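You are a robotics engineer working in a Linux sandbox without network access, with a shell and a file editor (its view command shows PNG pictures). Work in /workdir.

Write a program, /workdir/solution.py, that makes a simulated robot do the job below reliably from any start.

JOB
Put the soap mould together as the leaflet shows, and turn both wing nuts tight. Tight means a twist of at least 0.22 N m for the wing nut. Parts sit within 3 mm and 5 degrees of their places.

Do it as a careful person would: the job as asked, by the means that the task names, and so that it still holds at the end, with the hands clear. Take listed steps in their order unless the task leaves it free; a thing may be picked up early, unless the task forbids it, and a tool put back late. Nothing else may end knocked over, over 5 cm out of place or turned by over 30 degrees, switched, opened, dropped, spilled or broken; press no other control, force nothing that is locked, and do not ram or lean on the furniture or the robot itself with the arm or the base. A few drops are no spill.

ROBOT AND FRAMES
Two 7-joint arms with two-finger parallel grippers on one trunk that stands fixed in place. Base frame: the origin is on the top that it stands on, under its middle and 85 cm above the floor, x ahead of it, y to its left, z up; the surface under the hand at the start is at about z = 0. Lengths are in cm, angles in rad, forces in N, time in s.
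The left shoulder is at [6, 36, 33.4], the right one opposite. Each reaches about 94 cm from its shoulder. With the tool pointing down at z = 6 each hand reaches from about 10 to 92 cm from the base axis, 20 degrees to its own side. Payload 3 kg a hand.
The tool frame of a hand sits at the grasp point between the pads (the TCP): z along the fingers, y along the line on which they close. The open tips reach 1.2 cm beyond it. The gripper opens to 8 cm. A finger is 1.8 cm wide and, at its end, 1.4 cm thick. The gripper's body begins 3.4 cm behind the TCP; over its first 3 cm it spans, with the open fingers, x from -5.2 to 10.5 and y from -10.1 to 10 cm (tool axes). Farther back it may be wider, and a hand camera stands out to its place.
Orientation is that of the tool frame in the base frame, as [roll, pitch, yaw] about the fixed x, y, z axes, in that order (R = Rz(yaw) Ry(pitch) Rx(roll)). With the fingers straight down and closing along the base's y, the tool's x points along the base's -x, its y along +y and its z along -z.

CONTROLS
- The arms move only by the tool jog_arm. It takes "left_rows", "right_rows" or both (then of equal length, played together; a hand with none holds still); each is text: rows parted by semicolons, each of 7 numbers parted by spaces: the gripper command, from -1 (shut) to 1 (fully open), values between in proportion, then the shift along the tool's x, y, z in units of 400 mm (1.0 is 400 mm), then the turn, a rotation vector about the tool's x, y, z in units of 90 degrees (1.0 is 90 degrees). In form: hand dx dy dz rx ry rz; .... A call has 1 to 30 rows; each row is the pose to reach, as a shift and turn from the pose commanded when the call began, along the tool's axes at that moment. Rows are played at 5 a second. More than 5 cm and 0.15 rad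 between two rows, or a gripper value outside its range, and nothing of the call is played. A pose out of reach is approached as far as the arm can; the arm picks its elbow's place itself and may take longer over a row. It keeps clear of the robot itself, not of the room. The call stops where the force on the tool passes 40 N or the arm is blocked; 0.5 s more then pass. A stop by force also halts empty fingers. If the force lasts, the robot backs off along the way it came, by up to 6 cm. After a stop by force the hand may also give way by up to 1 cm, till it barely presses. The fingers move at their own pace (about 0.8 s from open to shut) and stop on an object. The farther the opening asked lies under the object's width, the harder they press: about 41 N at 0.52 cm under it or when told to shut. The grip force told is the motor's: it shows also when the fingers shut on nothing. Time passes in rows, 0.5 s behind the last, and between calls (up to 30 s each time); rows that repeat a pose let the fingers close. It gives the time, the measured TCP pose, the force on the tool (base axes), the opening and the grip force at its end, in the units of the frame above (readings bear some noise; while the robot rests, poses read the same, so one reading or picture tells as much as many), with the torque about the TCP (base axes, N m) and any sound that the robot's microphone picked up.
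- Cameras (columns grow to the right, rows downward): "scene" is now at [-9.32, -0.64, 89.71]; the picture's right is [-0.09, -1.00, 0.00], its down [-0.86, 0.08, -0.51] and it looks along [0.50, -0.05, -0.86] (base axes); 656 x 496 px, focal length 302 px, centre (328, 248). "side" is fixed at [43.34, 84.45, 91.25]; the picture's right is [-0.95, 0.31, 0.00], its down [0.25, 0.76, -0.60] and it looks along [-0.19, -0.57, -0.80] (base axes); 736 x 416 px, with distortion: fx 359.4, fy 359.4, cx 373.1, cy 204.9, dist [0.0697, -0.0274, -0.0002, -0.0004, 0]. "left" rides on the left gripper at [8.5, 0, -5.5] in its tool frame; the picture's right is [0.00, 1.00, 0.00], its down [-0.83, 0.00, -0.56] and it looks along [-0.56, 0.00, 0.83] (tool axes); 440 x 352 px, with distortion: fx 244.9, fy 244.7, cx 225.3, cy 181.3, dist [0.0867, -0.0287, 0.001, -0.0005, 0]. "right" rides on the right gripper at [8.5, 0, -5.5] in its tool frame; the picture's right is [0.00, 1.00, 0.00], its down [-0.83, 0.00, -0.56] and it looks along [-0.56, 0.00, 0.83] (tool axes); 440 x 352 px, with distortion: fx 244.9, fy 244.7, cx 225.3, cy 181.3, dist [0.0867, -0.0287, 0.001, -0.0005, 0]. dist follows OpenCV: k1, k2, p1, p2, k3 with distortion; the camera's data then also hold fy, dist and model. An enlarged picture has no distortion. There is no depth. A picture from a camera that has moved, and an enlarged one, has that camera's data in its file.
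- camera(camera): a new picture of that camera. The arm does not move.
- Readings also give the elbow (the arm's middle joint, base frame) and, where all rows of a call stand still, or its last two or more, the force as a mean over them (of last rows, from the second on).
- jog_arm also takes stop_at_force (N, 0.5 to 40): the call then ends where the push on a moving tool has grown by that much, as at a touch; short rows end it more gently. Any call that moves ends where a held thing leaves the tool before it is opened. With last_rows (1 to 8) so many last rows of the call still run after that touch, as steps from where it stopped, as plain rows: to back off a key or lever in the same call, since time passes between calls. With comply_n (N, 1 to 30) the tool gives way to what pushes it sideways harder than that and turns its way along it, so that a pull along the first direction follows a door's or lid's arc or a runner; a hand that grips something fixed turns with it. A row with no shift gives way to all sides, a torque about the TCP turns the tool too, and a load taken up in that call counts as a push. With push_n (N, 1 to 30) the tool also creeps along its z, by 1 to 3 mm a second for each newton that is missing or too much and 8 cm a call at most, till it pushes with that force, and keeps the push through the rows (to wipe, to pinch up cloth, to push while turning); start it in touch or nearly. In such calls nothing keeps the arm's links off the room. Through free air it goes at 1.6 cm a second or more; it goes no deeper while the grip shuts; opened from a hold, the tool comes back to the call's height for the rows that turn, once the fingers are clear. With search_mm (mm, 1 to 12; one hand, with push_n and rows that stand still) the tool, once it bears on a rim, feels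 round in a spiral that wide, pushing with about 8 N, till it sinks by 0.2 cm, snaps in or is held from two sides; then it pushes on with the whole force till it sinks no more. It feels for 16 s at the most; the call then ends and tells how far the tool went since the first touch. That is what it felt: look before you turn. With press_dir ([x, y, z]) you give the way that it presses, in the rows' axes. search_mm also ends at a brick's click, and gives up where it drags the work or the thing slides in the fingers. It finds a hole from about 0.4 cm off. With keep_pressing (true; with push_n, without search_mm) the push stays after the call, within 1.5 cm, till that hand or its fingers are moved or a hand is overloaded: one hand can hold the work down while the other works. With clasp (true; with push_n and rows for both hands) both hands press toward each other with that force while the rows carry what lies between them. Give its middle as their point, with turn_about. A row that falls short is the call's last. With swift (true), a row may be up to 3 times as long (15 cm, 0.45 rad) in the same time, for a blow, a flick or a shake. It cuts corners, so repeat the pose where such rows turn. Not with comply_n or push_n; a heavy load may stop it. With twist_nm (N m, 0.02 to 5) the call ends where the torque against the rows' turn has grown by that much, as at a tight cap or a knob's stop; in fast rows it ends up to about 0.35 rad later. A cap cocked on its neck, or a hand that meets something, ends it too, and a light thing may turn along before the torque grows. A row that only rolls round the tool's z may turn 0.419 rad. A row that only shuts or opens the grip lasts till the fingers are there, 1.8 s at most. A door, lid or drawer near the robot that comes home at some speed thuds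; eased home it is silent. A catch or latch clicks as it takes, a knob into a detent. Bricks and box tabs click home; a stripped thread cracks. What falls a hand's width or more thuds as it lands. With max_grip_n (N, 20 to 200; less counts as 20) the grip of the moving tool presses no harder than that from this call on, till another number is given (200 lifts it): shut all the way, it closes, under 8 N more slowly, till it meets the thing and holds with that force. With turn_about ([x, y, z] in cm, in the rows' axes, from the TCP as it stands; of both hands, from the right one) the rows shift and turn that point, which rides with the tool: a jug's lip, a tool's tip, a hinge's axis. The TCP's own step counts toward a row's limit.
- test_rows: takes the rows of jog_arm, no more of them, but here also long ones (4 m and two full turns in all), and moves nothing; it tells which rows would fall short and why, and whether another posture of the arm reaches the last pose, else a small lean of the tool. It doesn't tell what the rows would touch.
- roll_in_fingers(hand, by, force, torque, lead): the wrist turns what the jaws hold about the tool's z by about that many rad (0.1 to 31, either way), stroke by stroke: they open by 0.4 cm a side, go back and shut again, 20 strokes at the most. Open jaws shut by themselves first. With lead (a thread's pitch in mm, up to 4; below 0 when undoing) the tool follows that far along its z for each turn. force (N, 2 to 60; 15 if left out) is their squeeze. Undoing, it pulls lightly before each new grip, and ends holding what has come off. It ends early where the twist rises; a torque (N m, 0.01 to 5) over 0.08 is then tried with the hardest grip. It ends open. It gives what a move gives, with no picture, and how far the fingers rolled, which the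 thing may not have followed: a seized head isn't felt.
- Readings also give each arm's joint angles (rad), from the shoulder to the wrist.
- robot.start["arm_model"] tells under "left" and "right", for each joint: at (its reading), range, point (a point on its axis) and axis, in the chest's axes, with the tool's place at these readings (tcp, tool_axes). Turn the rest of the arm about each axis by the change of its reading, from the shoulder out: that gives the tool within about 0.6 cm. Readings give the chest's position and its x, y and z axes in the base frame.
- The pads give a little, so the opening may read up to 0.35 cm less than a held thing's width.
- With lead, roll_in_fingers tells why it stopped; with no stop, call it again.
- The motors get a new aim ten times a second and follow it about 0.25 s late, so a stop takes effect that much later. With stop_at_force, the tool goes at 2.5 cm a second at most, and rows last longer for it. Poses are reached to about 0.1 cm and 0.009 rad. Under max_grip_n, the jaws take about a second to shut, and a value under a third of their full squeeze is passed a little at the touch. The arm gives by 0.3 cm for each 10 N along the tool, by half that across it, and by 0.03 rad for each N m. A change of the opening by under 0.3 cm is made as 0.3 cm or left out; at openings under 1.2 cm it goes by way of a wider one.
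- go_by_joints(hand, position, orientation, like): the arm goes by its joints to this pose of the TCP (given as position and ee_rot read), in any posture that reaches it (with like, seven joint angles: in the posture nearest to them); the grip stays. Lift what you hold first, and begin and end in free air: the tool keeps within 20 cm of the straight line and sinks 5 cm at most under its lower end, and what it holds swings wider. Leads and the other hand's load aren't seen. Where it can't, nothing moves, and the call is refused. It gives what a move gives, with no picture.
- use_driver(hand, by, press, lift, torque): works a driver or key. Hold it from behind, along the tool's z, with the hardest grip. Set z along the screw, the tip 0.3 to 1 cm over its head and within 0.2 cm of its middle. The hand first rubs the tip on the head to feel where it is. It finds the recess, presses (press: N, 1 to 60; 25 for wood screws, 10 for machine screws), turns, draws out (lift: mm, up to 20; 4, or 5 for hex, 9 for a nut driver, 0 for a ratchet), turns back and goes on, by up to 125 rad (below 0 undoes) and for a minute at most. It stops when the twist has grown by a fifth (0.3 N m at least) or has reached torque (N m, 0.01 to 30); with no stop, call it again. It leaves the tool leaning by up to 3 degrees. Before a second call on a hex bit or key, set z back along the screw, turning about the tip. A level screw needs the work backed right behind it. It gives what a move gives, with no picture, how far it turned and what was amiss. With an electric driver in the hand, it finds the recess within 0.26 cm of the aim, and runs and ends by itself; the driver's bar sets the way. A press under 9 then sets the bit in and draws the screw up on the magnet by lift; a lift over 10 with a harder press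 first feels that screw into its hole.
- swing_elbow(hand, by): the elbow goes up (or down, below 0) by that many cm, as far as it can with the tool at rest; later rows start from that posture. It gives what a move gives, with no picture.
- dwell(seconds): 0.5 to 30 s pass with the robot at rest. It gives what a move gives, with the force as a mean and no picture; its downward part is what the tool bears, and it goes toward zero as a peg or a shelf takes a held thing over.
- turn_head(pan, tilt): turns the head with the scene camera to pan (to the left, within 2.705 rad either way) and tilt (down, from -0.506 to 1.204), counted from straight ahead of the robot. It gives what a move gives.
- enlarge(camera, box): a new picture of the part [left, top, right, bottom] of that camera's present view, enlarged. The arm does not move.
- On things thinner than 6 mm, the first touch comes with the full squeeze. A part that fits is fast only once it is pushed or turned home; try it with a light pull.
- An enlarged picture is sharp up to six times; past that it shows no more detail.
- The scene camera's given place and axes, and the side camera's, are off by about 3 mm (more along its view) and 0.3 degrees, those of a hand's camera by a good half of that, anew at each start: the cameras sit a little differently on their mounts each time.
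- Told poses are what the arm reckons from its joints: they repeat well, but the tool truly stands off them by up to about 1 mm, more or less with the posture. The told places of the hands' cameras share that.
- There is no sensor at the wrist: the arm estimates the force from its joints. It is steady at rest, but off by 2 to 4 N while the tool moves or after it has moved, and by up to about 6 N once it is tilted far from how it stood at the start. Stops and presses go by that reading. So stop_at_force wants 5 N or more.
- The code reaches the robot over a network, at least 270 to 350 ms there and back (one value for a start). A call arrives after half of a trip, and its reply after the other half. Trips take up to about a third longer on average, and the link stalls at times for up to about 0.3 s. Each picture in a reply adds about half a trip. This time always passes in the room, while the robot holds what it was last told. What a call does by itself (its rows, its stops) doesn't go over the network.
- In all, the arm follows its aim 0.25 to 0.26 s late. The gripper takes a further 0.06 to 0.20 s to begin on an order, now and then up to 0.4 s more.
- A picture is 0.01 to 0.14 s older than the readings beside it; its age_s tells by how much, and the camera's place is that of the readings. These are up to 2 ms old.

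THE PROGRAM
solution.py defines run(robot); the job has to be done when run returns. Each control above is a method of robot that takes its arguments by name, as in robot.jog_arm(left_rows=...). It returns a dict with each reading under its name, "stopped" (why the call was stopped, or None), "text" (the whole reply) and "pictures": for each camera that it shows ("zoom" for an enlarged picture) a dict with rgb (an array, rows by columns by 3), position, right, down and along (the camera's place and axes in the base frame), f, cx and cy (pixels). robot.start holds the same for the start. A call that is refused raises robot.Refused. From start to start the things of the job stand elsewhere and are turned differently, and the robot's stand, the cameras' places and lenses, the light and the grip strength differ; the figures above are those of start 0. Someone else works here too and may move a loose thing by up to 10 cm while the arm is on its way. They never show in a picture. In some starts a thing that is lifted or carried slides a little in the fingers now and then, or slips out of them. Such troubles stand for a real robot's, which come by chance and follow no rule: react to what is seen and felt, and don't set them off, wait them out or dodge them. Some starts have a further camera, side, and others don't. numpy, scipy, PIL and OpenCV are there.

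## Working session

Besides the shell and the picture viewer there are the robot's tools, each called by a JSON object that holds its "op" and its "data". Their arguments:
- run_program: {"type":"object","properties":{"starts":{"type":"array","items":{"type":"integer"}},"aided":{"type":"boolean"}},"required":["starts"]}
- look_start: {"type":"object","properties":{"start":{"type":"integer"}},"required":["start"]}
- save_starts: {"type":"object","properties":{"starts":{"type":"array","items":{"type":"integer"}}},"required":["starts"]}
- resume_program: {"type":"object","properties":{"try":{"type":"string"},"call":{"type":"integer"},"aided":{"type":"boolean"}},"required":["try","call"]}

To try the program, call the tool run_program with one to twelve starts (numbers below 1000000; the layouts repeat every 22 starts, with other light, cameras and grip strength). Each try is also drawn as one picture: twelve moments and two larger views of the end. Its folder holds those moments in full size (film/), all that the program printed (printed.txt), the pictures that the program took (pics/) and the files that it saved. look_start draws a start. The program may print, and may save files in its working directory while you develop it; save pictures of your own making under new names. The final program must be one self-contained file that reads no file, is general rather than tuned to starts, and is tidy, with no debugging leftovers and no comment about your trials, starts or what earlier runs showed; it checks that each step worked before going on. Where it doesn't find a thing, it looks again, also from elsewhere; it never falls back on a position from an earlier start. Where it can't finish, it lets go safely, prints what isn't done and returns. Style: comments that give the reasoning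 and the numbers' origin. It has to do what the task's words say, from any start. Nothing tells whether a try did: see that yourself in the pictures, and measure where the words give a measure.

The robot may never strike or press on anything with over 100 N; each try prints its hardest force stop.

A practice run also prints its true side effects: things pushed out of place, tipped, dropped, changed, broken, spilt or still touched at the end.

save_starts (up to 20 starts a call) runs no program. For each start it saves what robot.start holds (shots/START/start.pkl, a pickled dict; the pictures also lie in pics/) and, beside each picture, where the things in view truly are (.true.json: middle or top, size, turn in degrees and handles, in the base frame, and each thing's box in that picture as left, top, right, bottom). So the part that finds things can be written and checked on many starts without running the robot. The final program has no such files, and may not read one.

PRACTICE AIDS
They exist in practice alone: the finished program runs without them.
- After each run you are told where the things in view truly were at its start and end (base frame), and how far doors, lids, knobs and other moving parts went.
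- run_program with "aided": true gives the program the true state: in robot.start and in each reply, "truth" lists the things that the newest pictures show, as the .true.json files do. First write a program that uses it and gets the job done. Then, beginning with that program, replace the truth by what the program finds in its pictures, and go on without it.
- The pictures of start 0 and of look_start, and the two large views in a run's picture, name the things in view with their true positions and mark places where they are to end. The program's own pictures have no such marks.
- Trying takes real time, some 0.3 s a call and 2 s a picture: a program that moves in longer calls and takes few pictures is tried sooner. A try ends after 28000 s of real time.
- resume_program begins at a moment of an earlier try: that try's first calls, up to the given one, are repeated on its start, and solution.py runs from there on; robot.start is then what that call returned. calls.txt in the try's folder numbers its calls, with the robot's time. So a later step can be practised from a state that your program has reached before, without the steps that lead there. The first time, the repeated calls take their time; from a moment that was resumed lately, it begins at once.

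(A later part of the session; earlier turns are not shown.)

```bash
cd /workdir && awk '/STATE wing nut/{f=1} f' runs/027_start10/log.txt | grep -v "fit_pose -> MOULD" | cut -c1-200 | grep -E "spin|SETBACK|take|set_down|put_in|fit_pose|recognise|STATE|sightings" | head -70
```

```text
 220  364.4 fit_next STATE wing nut [ 0.   11.45  8.7 ]
 220  364.4   take left wing nut c1.3 at[ 0.   -0.03  1.95] w4.10 tilt 10->10 from [-13.5   -6.23   0.95] r[ -0.4  -0.4 -89.7] to [ 0.   11.45  8.7 ] r[  0.   0. -30.]
 224  371.1     fit_pose -> wing nut 0.72 [-13.55  -6.24   0.94] r[ -0.6  -0.3 -89.6] moved [ 0.01 -0.05 -0.   -0.21  0.05  0.13] 0.0s
 228  378.2   put_in [ 0.   11.45  8.7 ] r[  0.   0. -30.]
 231  382.0     fit_pose -> wing nut 0.70 [ 0.05 11.46 11.65] r[ -0.1   0.1 -30. ] moved [ 0.05 -0.05  0.04 -0.04 -0.02  0.1 ] 0.0s
 231  382.0     fit_pose -> wing nut 0.71 [-0.01 11.32 11.5 ] r[ -0.8   0.1 -30.1] moved [ 0.07 -0.21 -0.11 -0.79  0.   -0.04] 0.0s
 231  382.0     fit_pose -> wing nut 0.70 [-0.03 11.29 11.46] r[ -0.9   0.1 -30.2] moved [ 0.07 -0.24 -0.15 -0.85 -0.   -0.08] 0.0s
 233  383.8     fit_pose -> wing nut 0.73 [ 0.03 11.41 11.11] r[  0.2   0.2 -30.2] moved [ 0.04 -0.   -0.01  0.29  0.02 -0.03] 0.0s
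 233  383.8     fit_pose -> wing nut 0.75 [ 0.   11.37 10.99] r[  3.5   0.2 -30.2] moved [ 0.03 -0.06 -0.13  3.6   0.01 -0.08] 0.0s
 233  383.8     fit_pose -> wing nut 0.74 [-0.01 11.36 10.98] r[  3.9   0.2 -30.2] moved [ 0.03 -0.07 -0.14  3.94  0.01 -0.1 ] 0.0s
 235  385.7     fit_pose -> wing nut 0.76 [ 0.12 11.3  10.44] r[  0.3  -0.3 -30.2] moved [-0.04  0.01 -0.02  0.34  0.03 -0.07] 0.0s
 235  385.7     fit_pose -> wing nut 0.78 [ 0.09 11.26 10.33] r[  3.4  -0.3 -30.2] moved [-0.05 -0.04 -0.13  3.42  0.02 -0.06] 0.0s
 235  385.7     fit_pose -> wing nut 0.78 [ 0.08 11.25 10.31] r[  3.7  -0.3 -30.2] moved [-0.05 -0.05 -0.15  3.76  0.02 -0.07] 0.0s
 240  392.4       fit_pose -> wing nut 0.72 [ 0.11 11.33  8.73] r[  0.2   0.4 -30.2] moved [-0.06  0.   -0.04  0.13  0.41  0.2 ] 0.0s
 240  392.4 tighten STATE wing nut
 244  399.7   fit_pose -> wing nut 0.49 [ 0.2  11.29  8.4 ] r[ -0.2   0.  -30.2] moved [ 0.    0.04 -0.05 -0.21  0.02  0.24] 0.0s
 248  409.6   spin -> 169: 166 roll 108 0.0s
 253  419.9   spin -> 224: 219 roll 107 0.0s
 258  430.1   spin -> 224: 221 roll 108 0.0s
 263  440.5   spin -> 223: 218 roll 106 0.0s
 268  450.9   spin -> 225: 223 roll 109 0.0s
 273  461.2   spin -> 223: 219 roll 107 0.0s
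 278  471.6   spin -> 223: 220 roll 108 0.0s
 283  481.9   spin -> 224: 219 roll 106 0.0s
 288  492.4   spin -> 225: 223 roll 109 0.0s
 293  502.8   spin -> 224: 219 roll 107 0.0s
 298  513.2   spin -> 224: 222 roll 109 0.0s
 303  523.6   spin -> 222: 218 roll 107 0.0s
 308  533.4   spin -> 225: 135 roll 21 0.0s
 310  539.4   spin -> 52: 45 roll 38 0.0s
 314  543.4   fit_pose -> wing nut 0.53 [ 0.2  11.31  8.15] r[ 0.4  0.  90.1] moved [-0.   -0.01 -0.04  0.4   0.12  8.24] 0.0s
 314  543.4 fit_next STATE wing nut [  0.   -11.45   8.7 ]
 314  543.4   take left wing nut c15.2 at[-0.    1.25  0.73] w1.46 tilt 15->0 from [-16.74 -12.52   1.67] r[91.4 14.9 28.6] to [-13.   -19.04   1.72] r[  90.    0. -180.]
 317  552.4     fit_pose -> wing nut 0.71 [-16.71 -12.4    1.66] r[91.3 15.6 28.5] moved [ 0.08  0.01 -0.09 -0.12 -0.12 -0.69] 0.0s
 321  559.3   set_down [-13.   -19.04   1.72] r[  90.    0. -180.]
 325  566.8     fit_pose -> wing nut 0.67 [-12.97 -19.01   4.67] r[  89.8   -0.2 -179.2] moved [-0.02 -0.    0.03 -0.01  0.51  0.15] 0.0s
 325  566.8     fit_pose -> wing nut 0.65 [-12.9  -19.01   4.72] r[  89.8   -0.  -179.3] moved [-0.09  0.05  0.03 -0.01  0.41 -0.07] 0.0s
 325  566.8     fit_pose -> wing nut 0.65 [-12.95 -19.02   4.69] r[  89.8    0.2 -179.3] moved [-0.04  0.02  0.02 -0.01  0.42 -0.31] 0.0s
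 330  574.9 fit_next STATE wing nut [  0.   -11.45   8.7 ]
 330  574.9   take left wing nut c10.6 at[0.   0.96 1.54] w4.10 tilt -30->40 from [-13.   -19.04   1.72] r[  90.    0. -180.] to [-13.31 -17.82   1.2 ] r[20. -0. 60.]
 334  582.1     fit_pose -> wing nut 0.33 [-13.12 -19.09   1.72] r[ 90.    0.3 170.8] moved [ 0.12 -0.   -0.06 -0.02 -9.17 -0.32] 0.0s
 334  582.1 recover SETBACK the wing nut is no longer where it was
 340  590.6   recognise wing nut [ 23.7  -19.77   1.7 ]
 340  590.6   recognise -> 0.73 [-12.97 -19.11   1.67] r[  89.9   15.7 -179.5] 1.4s
 340  590.6 fit_next STATE wing nut [  0.   -11.45   8.7 ]
 340  590.6   take left wing nut c14.7 at[-0.18  1.03  0.73] w1.46 tilt 6->-10 from [-12.97 -19.11   1.67] r[  89.9   15.7 -179.5] to [-13.   -19.04   1.72] r[  90.    0. -180.]
 343  600.4     fit_pose -> wing nut 0.69 [-13.09 -19.12   1.68] r[  90.    15.6 -179.8] moved [ 0.12  0.04 -0.01  0.18 -0.27  0.03] 0.0s
 347  607.1   set_down [-13.   -19.04   1.72] r[  90.    0. -180.]
 349  608.8     fit_pose -> wing nut 0.69 [-13.04 -18.95   4.71] r[ 89.9  -0.6 179.9] moved [ 0.    0.02  0.03  0.07 -0.15  0.51] 0.0s
 349  608.8     fit_pose -> wing nut 0.76 [-13.11 -18.94   4.68] r[ 89.9  -2.9 179.8] moved [ 0.07 -0.01  0.04  0.08 -0.29  2.79] 0.0s
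 349  608.8     fit_pose -> wing nut 0.76 [-13.14 -18.94   4.67] r[ 89.9  -3.  179.7] moved [ 0.1  -0.02  0.04  0.08 -0.33  2.92] 0.0s
 354  616.8 fit_next STATE wing nut [  0.   -11.45   8.7 ]
 354  616.8   take left wing nut c10.6 at[0.   0.96 1.54] w4.10 tilt -30->40 from [-13.   -19.04   1.72] r[  90.    0. -180.] to [-13.31 -17.82   1.2 ] r[20. -0. 60.]
 358  624.5     fit_pose -> wing nut 0.34 [-13.07 -19.03   1.72] r[ 89.9   0.4 170.7] moved [ 0.07 -0.    0.01 -0.09 -9.28 -0.37] 0.0s
 358  624.5 recover SETBACK the wing nut is no longer where it was
 363  631.8   recognise wing nut [ 23.7  -19.77   1.7 ]
 363  631.8   recognise -> 0.74 [-13.01 -19.08   1.66] r[ 91.7  14.4 178.9] 1.3s
 363  631.8 fit_next STATE wing nut [  0.   -11.45   8.7 ]
 363  631.8   take left wing nut c14.7 at[-0.    1.25  0.73] w1.46 tilt 14->0 from [-13.01 -19.08   1.66] r[ 91.7  14.4 178.9] to [-13.   -19.04   1.72] r[  90.    0. -180.]
 367  642.8     fit_pose -> wing nut 0.70 [-13.13 -19.08   1.65] r[ 91.7  14.6 178.9] moved [ 0.12  0.03 -0.   -0.01 -0.06 -0.23] 0.0s
 371  649.7   set_down [-13.   -19.04   1.72] r[  90.    0. -180.]
 373  651.4     fit_pose -> wing nut 0.65 [-13.01 -19.02   4.71] r[ 90.1   0.2 179.7] moved [ 0.02 -0.01 -0.02 -0.01 -0.33 -0.28] 0.0s
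 373  651.4     fit_pose -> wing nut 0.71 [-13.29 -19.01   4.47] r[ 90.1  -1.8 179.5] moved [ 0.3  -0.25 -0.01  0.02 -0.52  1.74] 0.0s
 373  651.4     fit_pose -> wing nut 0.65 [-13.43 -19.     4.39] r[ 90.1  -0.7 179.9] moved [ 0.44 -0.33 -0.01 -0.   -0.14  0.62] 0.0s
 378  659.3 fit_next STATE wing nut [  0.   -11.45   8.7 ]
 378  659.3   take left wing nut c10.6 at[0.   0.96 1.54] w4.10 tilt -30->40 from [-13.   -19.04   1.72] r[  90.    0. -180.] to [-13.31 -17.82   1.2 ] r[20. -0. 60.]
 382  667.0     fit_pose -> wing nut 0.33 [-12.87 -18.96   1.72] r[ 90.    0.1 177.6] moved [-0.13 -0.    0.08  0.04 -2.44 -0.13] 0.0s
 382  667.0 recover SETBACK the wing nut is no longer where it was
 387  674.0   recognise wing nut [ 23.7  -19.77   1.7 ]
 387  674.0   recognise -> 0.74 [-12.82 -19.1    1.69] r[ 91.2  14.6 177.9] 1.2s
```

```bash
cd /workdir && wc -l dev/src/* && cat dev/src/00_head* dev/src/10_geometry* dev/src/20_shapes*
```

```text
    9 dev/src/00_head.py
   73 dev/src/10_geometry.py
  189 dev/src/20_shapes.py
   98 dev/src/25_bench.py
  159 dev/src/30_vision.py
  191 dev/src/35_search.py
  110 dev/src/40_chain.py
  246 dev/src/50_arm.py
  119 dev/src/55_eyes.py
  223 dev/src/60_plans.py
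  265 dev/src/70_hands.py
  169 dev/src/80_job.py
 1851 total
"""Puts the soap mould together and tightens its two wing nuts."""

import collections
import functools
import itertools

import cv2
import numpy as np
from scipy.spatial.transform import Rotation


# ----------------------------------------------------------------------------
# Poses: 4 x 4 matrices, lengths in cm
# ----------------------------------------------------------------------------

X, Y, Z = np.eye(3)
DEG = np.pi / 180


def pose(position=(0, 0, 0), axes=np.eye(3)):
    matrix = np.eye(4)
    matrix[:3, :3], matrix[:3, 3] = axes, position
    return matrix


def shift(x=0.0, y=0.0, z=0.0):
    return pose((x, y, z))


def turn(axis, angle=1.0):
    return pose(axes=cv2.Rodrigues(np.asarray(axis, float) * angle)[0])


def inv(matrix):
    return pose(-matrix[:3, :3].T @ matrix[:3, 3], matrix[:3, :3].T)


def carry(matrix, points):
    """The points as they lie once `matrix` has moved them."""
    return np.asarray(points, float) @ matrix[:3, :3].T + matrix[:3, 3]


def unit(vectors):
    return vectors / np.maximum(np.linalg.norm(vectors, axis=-1, keepdims=True), 1e-9)


def step_of(matrix):
    """A pose as six numbers: its shift and its rotation vector."""
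    return np.r_[matrix[:3, 3], Rotation.from_matrix(matrix[:3, :3]).as_rotvec()]


def from_step(step):
    return pose(step[:3], cv2.Rodrigues(np.asarray(step[3:], float))[0])


def gap(a, b):
    """Distance and angle between two poses."""
    step = step_of(inv(a) @ b)
    return np.linalg.norm(step[:3]), np.linalg.norm(step[3:])


def between(a, b, share):
    return a @ from_step(step_of(inv(a) @ b) * share)


def lifted(matrix, height):
    return shift(z=height) @ matrix


def tool_pose(position, closing, pointing):
    """The tool with its fingers along `pointing`, closing along `closing`."""
    y, z = unit(np.asarray(closing, float)), unit(np.asarray(pointing, float))
    return pose(position, np.c_[np.cross(y, z), y, z])


def from_above(position, yaw, tilt=0.0):
    """The tool pointing down. At no yaw its camera is on the robot's side; tilt raises the camera."""
    return pose(position) @ turn(Z, yaw) @ turn(Y, np.pi + tilt)


def yaw_of(matrix):
    return np.arctan2(matrix[1, 0], matrix[0, 0])
# ----------------------------------------------------------------------------
# Shapes
# ----------------------------------------------------------------------------

def box(xs, ys, zs):
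    """A box, as the matrix that maps the cube from -1 to 1 onto it."""
    low, high = np.array([sorted(xs), sorted(ys), sorted(zs)], float).T
    return pose((low + high) / 2, np.diag((high - low) / 2))


def post(x, y, radius, height):
    """Four boxes that make an eight-sided post round a cylinder."""
    arm = box((-radius, radius), (-0.42 * radius, 0.42 * radius), (0, height))
    return [shift(x, y) @ turn(Z, k * np.pi / 4) @ arm for k in range(4)]


def clearance(moving, fixed, far=4.0):
    """For each set of boxes in `moving`, its least gap to the boxes `fixed`, at most `far`.

    Two boxes are apart by at least the widest gap along a face's normal or across
    two of their edges (the separating axis theorem).
    """
    boxes = moving.reshape(-1, 4, 4)
    spans = [np.abs(each[:, :3, :3]).sum(2) for each in (boxes, fixed)]
    rough = np.abs(boxes[:, None, :3, 3] - fixed[:, :3, 3]) - spans[0][:, None] - spans[1]
    mine, theirs = np.nonzero(rough.max(2) < far)
    a, b = (each[:, :3, :3].transpose(0, 2, 1) for each in (boxes[mine], fixed[theirs]))
    across = np.cross(unit(a)[:, :, None], unit(b)[:, None]).reshape(-1, 9, 3) + 1e-6 * Z
    ways = unit(np.concatenate([a, b, across], 1))
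    offset = (boxes[mine, :3, 3] - fixed[theirs, :3, 3])[..., None]
    extent = np.abs(ways @ np.concatenate([a, b], 1).transpose(0, 2, 1)).sum(2)
    gaps = np.full(len(boxes), float(far))
    np.minimum.at(gaps, mine, (np.abs(ways @ offset)[..., 0] - extent).max(1))
    return gaps.reshape(moving.shape[:-2]).min(-1)


def prism(outline, axis, low, high):
    """A convex outline drawn out along an axis, as the corners of its two ends."""
    return np.array([np.insert(np.array(outline, float), axis, end, axis=1) for end in (low, high)])


def slab(xs, ys, zs):
    return prism([(xs[0], ys[0]), (xs[1], ys[0]), (xs[1], ys[1]), (xs[0], ys[1])], 2, *zs)


def rod(radius, low, high, y=0.0):
    angles = np.arange(24) * np.pi / 12
    return prism(np.c_[radius * np.cos(angles), y + radius * np.sin(angles)], 2, low, high)


def spread(length, spacing):
    """Shares of a length, about `spacing` apart and clear of its ends."""
    count = max(1, round(length / spacing))
    return (np.arange(count) + 0.5) / count


class Shape:
    """A thing made of convex prisms, with points sown along its edges and over its faces."""

    def __init__(self, prisms, spacing, holes=(), boxes=None):
        self.prisms = prisms
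        self.corners = np.concatenate([each.reshape(-1, 3) for each in prisms])
        self.low, self.high = self.corners.min(0), self.corners.max(0)
        self.middle = (self.low + self.high) / 2
        self.size = np.linalg.norm(self.high - self.low)
        self.boxes = np.array([box(*zip(self.low, self.high))] if boxes is None else boxes)
        planes = [self._planes(each) for each in prisms]
        self.planes = np.concatenate(planes)
        self.firsts = np.cumsum([0] + [len(each) for each in planes[:-1]])

        edges = np.concatenate([self._edges(each, spacing) for each in prisms])
        points, ways, faces, smooth = edges[:, :3], edges[:, 3:6], edges[:, 6:9], edges[:, 12] > 0
        # Where prisms join flush there is no edge: the material fills half the way round, or all.
        angles = (np.arange(24)[:, None, None] + 0.5) * np.pi / 12
        ring = points + 0.02 * (np.cos(angles) * faces + np.sin(angles) * np.cross(ways, faces))
        filled = sum(self.holds(each).astype(int) for each in ring)
        keep = np.where(smooth, filled < 14, (np.abs(filled - 12) > 1) & (filled < 23))
        edges[filled > 13, 6:12] = 0  # a hollow edge is never an outline
        rims = [self._edges(each, spacing) for each in holes]
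        rims = [np.c_[rim[:, :6], np.zeros((len(rim), 7))][rim[:, 12] == 0] for rim in rims]
        edges = np.concatenate([edges[keep]] + rims)
        self.points, self.ways, self.smooth = edges[:, :3], edges[:, 3:6], edges[:, 12] > 0
        self.faces = edges[:, 6:12].reshape(-1, 2, 3)

        spots = np.concatenate([self._spots(each, plane, 2 * spacing) for each, plane in zip(prisms, planes)])
        self.spots = spots[~self.holds(spots)]

    @staticmethod
    def _planes(corners):
        """Outward normals and offsets: first of the sides, then of the two ends."""
        axis = unit(corners[1, 0] - corners[0, 0])
        normals = np.r_[unit(np.cross(np.roll(corners[0], -1, 0) - corners[0], axis)), [-axis, axis]]
        anchors = np.r_[corners[0], corners[:, 0]]
        normals *= np.sign(((anchors - corners.mean((0, 1))) * normals).sum(1))[:, None]
        return np.c_[normals, -(normals * anchors).sum(1)]

    @classmethod
    def _edges(cls, corners, spacing):
        """Rows of: point, way, the normals of the two faces, whether it only stands for a curve."""
        normals, count = cls._planes(corners)[:, :3], corners.shape[1]
        lines = [(corners[0, k], corners[1, k], k, (k - 1) % count, count > 12) for k in range(count)]
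        lines += [(corners[end, k], corners[end, (k + 1) % count], k, count + end, False)
                  for k in range(count) for end in (0, 1)]
        return np.array([np.r_[a + share * (b - a), unit(b - a), normals[one], normals[other], smooth]
                         for a, b, one, other, smooth in lines if count > 12 or np.linalg.norm(b - a) > 0.3
                         for share in spread(np.linalg.norm(b - a), spacing)])

    @staticmethod
    def _spots(corners, planes, spacing):
        """Points just off the faces."""
        count = corners.shape[1]
        spots = [end.mean(0) + share * (corner - end.mean(0)) + 0.01 * plane[:3]
                 for end, plane in zip(corners, planes[count:])
                 for corner in end[::1 + count // 8] for share in (0.3, 0.65)]
        for k in range(0, count, 1 + count // 12):
            along, up = corners[0, (k + 1) % count] - corners[0, k], corners[1, k] - corners[0, k]
            spots += [corners[0, k] + a * along + b * up + 0.01 * planes[k, :3]
                      for a in spread(np.linalg.norm(along), spacing) for b in spread(np.linalg.norm(up), spacing)]
        return np.array(spots)

    def holds(self, points):
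        depth = points @ self.planes[:, :3].T + self.planes[:, 3]
        return (np.maximum.reduceat(depth, self.firsts, axis=-1) < 0).any(-1)

    def hides(self, points, eye):
        """Which points the shape hides from an eye, all in its own frame."""
        points = points + 0.03 * unit(eye - points)
        start = points @ self.planes[:, :3].T + self.planes[:, 3]
        rate = (eye - points) @ self.planes[:, :3].T + 1e-12
        share = -start / rate
        enter = np.maximum.reduceat(np.where(rate < 0, share, 0), self.firsts, axis=-1)
        leave = np.minimum.reduceat(np.where(rate > 0, share, 1), self.firsts, axis=-1)
        return (np.maximum(enter, 0) < np.minimum(leave, 1)).any(-1)


def board(length, thickness, height, notches, upward):
    """A board standing on z = 0 along x; `notches` gives the middle and width of each."""
    depth, bevel = 2.25, 0.2
    stops = [-length / 2] + [x + side * width / 2 for x, width in notches for side in (-1, 1)] + [length / 2]
    outlines = [[(-length / 2, 0), (length / 2, 0), (length / 2, height - depth), (-length / 2, height - depth)]]
    for left, right in zip(stops[::2], stops[1::2]):
        outlines.append([(left, height - depth), (right, height - depth)]
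                        + ([(right, height - bevel), (right - bevel, height)] if right < stops[-1] else [(right, height)])
                        + ([(left + bevel, height), (left, height - bevel)] if left > stops[0] else [(left, height)]))
    return Shape([prism([(x, z if upward else height - z) for x, z in outline], 1, -thickness / 2, thickness / 2)
                  for outline in outlines], 0.5)


# The kit, as measured in enlarged pictures. Every part stands on z = 0 as it does in the mould.
THIN, THICK = 0.52, 1.32  # widths of the notches and grooves: 0.12 over the boards
BOARD_TOP, GROOVE_FLOOR, BASE_TOP, MOULD_TOP = 0.9, 2.1, 2.7, 7.1
SIDE_X, END_Y, CELL_Y, STUD_Y = 5.8, 8.9, 4.25, 11.45
STUD_TOP, THREAD_TOP, BLOCK_TOP, PITCH = 9.6, 8.7, 8.1, 0.1

CELL_NOTCHES = [(-CELL_Y, THIN), (0, THIN), (CELL_Y, THIN)]
WING = np.array([(0.74, 0.25), (1.87, 0.7), (2.07, 1.9), (1.42, 2.07), (0.7, 1.23)])
SHAPES = {
    "side": board(21, 1.2, 5, [(-END_Y, THICK), *CELL_NOTCHES, (END_Y, THICK)], True),
    "long divider": board(16.3, 0.4, 5, CELL_NOTCHES, True),
    "end": board(15, 1.2, 4.4, [(-SIDE_X, THICK), (SIDE_X, THICK)], False),
    "cross divider": board(15, 0.4, 4.4, [(-SIDE_X, THICK), (0, THIN), (SIDE_X, THICK)], False),
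    "clamp block": Shape([slab((-1.8, 1.8), (-1.3, 1.3), (0, 5.4)), slab((1.8, 3.1), (-1.3, 1.3), (4.4, 5.4))],
                         0.3, holes=[rod(0.39, 0, 5.4)],
                         boxes=[box((-1.8, 1.8), (-1.3, 1.3), (0, 5.4)), box((1.8, 3.1), (-1.3, 1.3), (4.4, 5.4))]),
    "wing nut": Shape([rod(0.8, 0, 1.2), prism(WING, 1, -0.16, 0.16), prism(WING * (-1, 1), 1, -0.16, 0.16)],
                      0.17, holes=[rod(0.35, 0, 1.2)],
                      boxes=[box((-0.8, 0.8), (-0.8, 0.8), (0, 1.2)), box((-1.9, 1.9), (-0.16, 0.16), (0.4, 1.5))]
                      + [box((way * 1.15, way * 2.07), (-0.16, 0.16), (0.7, 2.07)) for way in (1, -1)]),
}


def base_shape():
    """The base with its grooves and studs. Its frame, on the table under the base's middle with
    y through the studs and x away from the robot, is the frame of the mould."""
    strips = [(-8, -SIDE_X - THICK / 2, 0), (-SIDE_X - THICK / 2, -SIDE_X + THICK / 2, 10.56),
              (-SIDE_X + THICK / 2, -THIN / 2, 0)]
    strips += [(-THIN / 2, THIN / 2, 8.21)] + [(-high, -low, groove) for low, high, groove in strips]
    prisms = [slab((-8, 8), (-13.4, 13.4), (BOARD_TOP, GROOVE_FLOOR))]
    for low, high, groove in strips:
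        prisms += [slab((low, high), ys, (GROOVE_FLOOR, BASE_TOP))
                   for ys in ([(-13.4, -groove), (groove, 13.4)] if groove else [(-13.4, 13.4)])]
    prisms += [rod(0.3, BASE_TOP, STUD_TOP, y) for y in (-STUD_Y, STUD_Y)]
    studs = [box((-0.3, 0.3), (y - 0.3, y + 0.3), (BASE_TOP, STUD_TOP)) for y in (-STUD_Y, STUD_Y)]
    return Shape(prisms, 0.6, boxes=[box((-8, 8), (-13.4, 13.4), (0, BASE_TOP))] + studs)


BASE = base_shape()
```

```bash
cd /workdir && cat dev/src/25_bench* dev/src/30_vision*
```

```text
# ----------------------------------------------------------------------------
# What takes up room
# ----------------------------------------------------------------------------

# In the frame of the mould: the board that the base is cleated to, and the bars of its two racks.
BOARD = box((-16.7, 9.8), (-30.2, 27.8), (0, BOARD_TOP))
FIXTURE = np.array(
    [BOARD, box((-9.1, 9.1), (-9.2, 9.2), (0, 2.3)), box((-4.8, 4.8), (-14.5, 14.5), (0, 2.3))]
    + [box((x - 0.7, x + 0.7), (16.2, 27.2), (0, 2.4)) for x in (-9.95, 3.05)]
    + [box((x - 0.7, x + 0.7), (-29.8, -15.2), (0, 2.4)) for x in (-4.6, 1.7)])
# The slots of the racks, where the boards are kept standing.
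SLOTS = [(kind, shift(x, y, 1.2)) for x, slots in (
    (-3.42, [("side", 17.73), ("long divider", 21.66), ("side", 25.58)]),
    (-1.44, [("end", -16.89), ("end", -20.19), ("cross divider", -23.11), ("cross divider", -25.81),
             ("cross divider", -28.52)])) for kind, y in slots]
# What stands round the board, each with about 0.5 cm to spare.
SURROUNDINGS = np.array([
    box((-4.8, 7.5), (-47, -35.6), (0, 17.1)), box((-3.1, 5.7), (-47, -36.6), (0, 21.7)),   # flaker, its crank and its drawer
    box((-12.5, -4), (-45, -39.4), (0, 16)), box((-7, -4), (-45, -37.5), (0, 5.5)),
    box((0.5, 40), (28, 75), (0, 7)), box((4, 40), (28, 75), (0, 14)),  # leaflet, leaning back
    box((7.5, 40), (28, 75), (0, 20)), box((10.5, 40), (28, 75), (0, 32)),
    box((10.9, 22), (13, 22), (0, 24.5)), box((18.5, 40), (-8, 28), (0, 26.5)),  # spray bottles
    box((11.8, 16.5), (-22, -10), (0, 5.6)),  # batteries
    box((19, 40), (-47, 28), (0, 8)), box((-25, 1), (38, 75), (0, 8)),  # trays and other small things
    box((30, 40), (-90, 90), (0, 70))])  # wall
# In the robot's frame: the table, and the mast of the head.
STAND = np.array([box((-20, 80), (-100, 100), (-9, 0)),
                  box((-6, 5.8), (-5.8, 5.8), (0, 5)), box((-16, 4), (-4.5, 4.5), (0, 100))])
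OPEN_AIR = np.array([30.0, 0, 30])  # between the arms and over the board: room to turn the hand

# The hand in the tool's frame: body, cable box, camera and its stalk, wrist.
CAMERA = pose((8.5, 0, -5.5), unit(np.array([(0, 1, 0), (-0.83, 0, -0.56), (-0.56, 0, 0.83)])).T)
HAND = [box((-2.3, 2.3), (-10.3, 10.3), (-11, -3.3)), box((-5.5, -2), (-2.1, 2.1), (-8.3, -4)),
        CAMERA @ box((-2.2, 2.2), (-1.75, 1.75), (-2.5, 0.4)), box((2, 8), (-1.5, 1.5), (-10.5, -6.5)),
        box((-3, 3), (-9.5, 9.5), (-17, -11)), box((-5, 5), (-5, 5), (-29, -11))]
# A finger, from its pad outward. Behind the pad its back slopes out by 0.75 cm for each cm.
FINGER = np.array([box((-0.9, 0.9), (0, 1.4), (-2, 1.2)), box((-1.1, 1.1), (0, 2.7), (-3.3, -2)),
                   pose((0, 1.3, -1.2), [(1, 0, 0), (0, 0.7, -0.6), (0, 0, 0.8)])])


def hand_boxes(opening):
    """The six boxes of the fingers, then those of the rest of the hand."""
    finger = shift(y=opening / 2) @ FINGER
    return np.concatenate([finger, turn(Z, np.pi) @ finger, HAND])


@functools.cache
def assembly(seats):
    """The base with boards in their seats as one shape. Each seat is a kind and six numbers."""
    return Shape(BASE.prisms + [carry(from_step(np.array(seat)), each) for kind, *seat in seats
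                                for each in SHAPES[kind].prisms], 0.6)


class Part:
    """One part of the kit and where it was last known to be."""

    def __init__(self, kind, where):
        self.kind, self.shape, self.pose = kind, SHAPES[kind], where
        self.is_board = self.shape.size > 10
        self.seat = None  # its place in the mould, once it is there
        self.tight = False

    @property
    def boxes(self):
        return self.pose @ self.shape.boxes

    @property
    def middle(self):
        return carry(self.pose, self.shape.middle)


class Bench:
    """The mould's frame and the parts found so far."""

    def __init__(self):
        self.frame = None
        self.parts = []
        self.stand = STAND

    def boxes(self, without=()):
        if self.frame is None:
            # Until the base is found, keep above everything that could stand on the table.
            return np.concatenate([self.stand, [box((10, 80), (-75, 75), (0, 27))]])
        return np.concatenate([self.stand, self.frame @ np.concatenate([FIXTURE, SURROUNDINGS, BASE.boxes])]
                              + [part.boxes for part in self.parts if part not in without])

    def hiders(self, without=()):
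        return [(BASE, self.frame)] + [(part.shape, part.pose) for part in self.parts if part not in without]

    def seated(self):
        return [part for part in self.parts if part.seat is not None]

    def floor(self, points):
        """Height of the board or the table at some points."""
        inside = np.abs(carry(np.linalg.inv(self.frame @ BOARD), points)[..., :2]).max(-1) < 1
        return np.where(inside, BOARD_TOP, 0.0)


# ----------------------------------------------------------------------------
# Pictures, and fitting a shape's edges to them
# ----------------------------------------------------------------------------

CUBE = Shape([slab((-1, 1), (-1, 1), (-1, 1))], 1)
# Hue is told as log(red / green) and log(blue / green), less those of the base's wood, which takes
# out the camera's cast. For each kind: its hue in light, in shade, and the spread about that line.
HUES = {"side": ((0, 0), (0.17, -0.33), 0.04), "long divider": ((-0.22, 0.33), (-0.07, 0.11), 0.04),
        "end": ((0.13, -0.02), (0.16, -0.14), 0.04), "cross divider": ((-0.8, 0.72), (-0.5, 0.53), 0.1),
        "clamp block": ((0.09, 0.1), (0.16, 0), 0.04), "wing nut": ((-0.24, 0.32), (-0.12, 0.22), 0.035)}


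def hue(rgb):
    logs = np.log(rgb + 3)
    return logs[..., ::2] - logs[..., 1:2]


class Picture:
    """An enlarged picture of a hand's camera; these have no distortion."""

    def __init__(self, shot, mount, fingers, wood=None):
        self.told = pose(shot["position"], Rotation.from_matrix(
            np.c_[shot["right"], shot["down"], shot["along"]]).as_matrix())
        self.camera = self.told @ mount
        self.focal, self.centre = shot["f"], np.array([shot["cx"], shot["cy"]]) - 0.5
        self.rgb = cv2.GaussianBlur(np.asarray(shot["rgb"], np.float32), (0, 0), 0.7)
        self.size = np.array(self.rgb.shape[1::-1])
        self.fingers = [(CUBE, finger) for finger in fingers]
        self.wood = wood

    @property
    def eye(self):
        return self.camera[:3, 3]

    def pixels(self, local):
        """Where points given in the camera's own frame show."""
        return self.focal * local[..., :2] / np.maximum(local[..., 2:], 0.5) + self.centre

    def project(self, points):
        return self.pixels(carry(inv(self.camera), points))

    def rays(self, pixels):
        return unit(np.insert((pixels - self.centre) / self.focal, 2, 1, axis=-1)) @ self.camera[:3, :3].T

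    def scale(self, point):
        """Pixels for a cm at a point."""
        return self.focal / max(carry(inv(self.camera), point)[2], 5)

    def shows(self, pixels):
        return ((pixels > 3) & (pixels < self.size - 4)).all(-1)

    def colours(self, pixels):
        if not pixels.size:
            return np.zeros((*pixels.shape[:-1], 3))
        flat = pixels.reshape(len(pixels), -1, 2).astype(np.float32)
        found = cv2.remap(self.rgb, flat, None, cv2.INTER_LINEAR, borderMode=cv2.BORDER_REPLICATE)
        return found.reshape(*pixels.shape[:-1], 3)

    def likeness(self, kind, rgb):
        """How much some colours are like those of a kind of part (0 to 1)."""
        lit, shaded, spread_ = map(np.array, HUES[kind])
        off, way = hue(rgb) - self.wood - lit, shaded - lit
        off -= np.clip(off @ way / (way @ way), 0, 1)[..., None] * way
        return np.exp(-0.5 * (off ** 2).sum(-1) / spread_ ** 2)

    def sees(self, points, hiders):
        """Which points are in the picture and behind none of `hiders`, pairs of shape and pose."""
        seen = self.shows(self.project(points))
        for shape, where in [*hiders, *self.fingers]:
            back = np.linalg.inv(where)
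            seen[seen] = ~shape.hides(carry(back, points[seen]), carry(back, self.eye))
        return seen

    def edges_of(self, shape, where, hiders):
        """The shape's edge points that show, and the direction across each in the picture."""
        facing = (shape.faces * (carry(inv(where), self.eye) - shape.points)[:, None]).sum(2) > 0
        index = np.flatnonzero(~shape.smooth | (facing[:, 0] != facing[:, 1]))
        index = index[self.sees(carry(where, shape.points[index]), [(shape, where), *hiders])]
        points = shape.points[index]
        along = unit(self.project(carry(where, points + 0.01 * shape.ways[index])) - self.project(carry(where, points)))
        return points, along[:, ::-1] * (-1, 1)

    def find_edges(self, pixels, across, reach):
        """How far across from each pixel the likeliest edge lies, and how clear it is (0 to 1)."""
        steps = np.arange(-np.ceil(reach) - 2, np.ceil(reach) + 3)
        aside = np.array([-2, 0, 2])[:, None, None] * (across[:, ::-1] * (-1, 1))[:, None, None]
        profile = self.colours(pixels[:, None, None] + aside + steps[:, None] * across[:, None, None]).mean(1)
        # Contrast counts against the brightness, so that edges in shade weigh the same.
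        slope = np.linalg.norm(profile[:, 2:] - profile[:, :-2], axis=2) / (profile.mean((1, 2))[:, None] + 25)
        before, peak, after = slope[:, :-2], slope[:, 1:-1], slope[:, 2:]
        offset = steps[2:-2] + np.clip(0.5 * (after - before) / np.maximum(2 * peak - before - after, 1e-6), -1, 1)
        clear = np.where((peak >= before) & (peak > after), np.clip((peak - 0.04) / (peak + 0.04), 0, 1), 0)
        best = np.arange(len(pixels)), (clear / (1 + (1.5 * offset / reach) ** 2)).argmax(1)
        return offset[best], clear[best]


def fit_edges(shape, pictures, seen_from, slack, hiders=(), reach=0.3):
    """Finds the values that lay a shape's edges on those in the pictures.

    `seen_from(values)` gives the shape's pose in each camera's frame; `slack` is how far each value
    may be expected to lie from zero, and `reach` how many cm the edges may be off at first.
    """
    slack = np.asarray(slack, float)
    values = np.zeros(len(slack))
    for narrow in (1, 0.6, 0.35, 0.2, 0.1):
        matches = []
        for picture, local in zip(pictures, seen_from(values)):
            where = picture.camera @ local
            scale = picture.scale(carry(where, shape.middle))
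            points, across = picture.edges_of(shape, where, hiders)
            pixels, span = picture.pixels(carry(local, points)), max(2.0, narrow * reach * scale)
            offset, clear = picture.find_edges(pixels, across, span)
            # Neighbours on an edge err together: a picture counts for 30 points at most.
            trust = clear / (0.4 + 0.01 * scale) ** 2 * min(1, 30 / max(len(points), 1))
            matches.append((points, across, (pixels * across).sum(1) + offset, trust, np.full(len(points), span / 3)))

        def misses(values):
            return np.concatenate([(picture.pixels(carry(local, points)) * across).sum(1) - found for
                                   picture, local, (points, across, found, _, _) in zip(pictures, seen_from(values), matches)])

        trust, tolerance = (np.concatenate([match[k] for match in matches]) for k in (3, 4))
        for loosen in (3, 1.5, 1):
            miss = misses(values)
            slopes = np.array([misses(values + 1e-4 * step) - miss for step in np.eye(len(values))]) / 1e-4
            weighted = slopes * trust / (1 + (miss / (loosen * tolerance)) ** 2)
            values = values - np.linalg.solve(weighted @ slopes.T + np.diag(slack ** -2), weighted @ miss + values / slack ** 2)
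    return values


def fit_pose(shape, guess, pictures, slack, hiders=(), reach=0.3, axes=np.eye(3)):
    """The pose near `guess` that fits the pictures, and how well they support it (0 to 1).

    `slack` is how far the guess may be off, along and about `axes`.
    """
    pivot = pose(carry(guess, shape.middle), axes)

    def placed(values):
        return pivot @ from_step(values[:6]) @ inv(pivot) @ guess

    # The arm stands up to 1 mm off, differently from one place to the next. The newest picture
    # rules, as the hand acts from there; the older ones may shift a little.
    def seen_from(values):
        shifts = np.r_[values[6:], 0, 0].reshape(-1, 2)
        return [shift(*moved) @ inv(picture.camera) @ placed(values) for picture, moved in zip(pictures, shifts)]

    values = fit_edges(shape, pictures, seen_from, [*slack] + [0.06] * (2 * len(pictures) - 2), hiders, reach)
    support = np.concatenate([edge_support(shape, picture.camera @ local, picture, hiders)
                              for picture, local in zip(pictures, seen_from(values))])
    return placed(values), support.sum() / max(len(support), 20)


def edge_support(shape, where, picture, hiders=()):
    """For each of a shape's edge points in view, how well an edge of the picture lies on it (0 to 1)."""
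    points, across = picture.edges_of(shape, where, hiders)
    near = 1 + 0.04 * picture.scale(carry(where, shape.middle))
    offset, clear = picture.find_edges(picture.project(carry(where, points)), across, near)
    return clear * np.clip(2 - 2 * np.abs(offset) / near, 0, 1)
```

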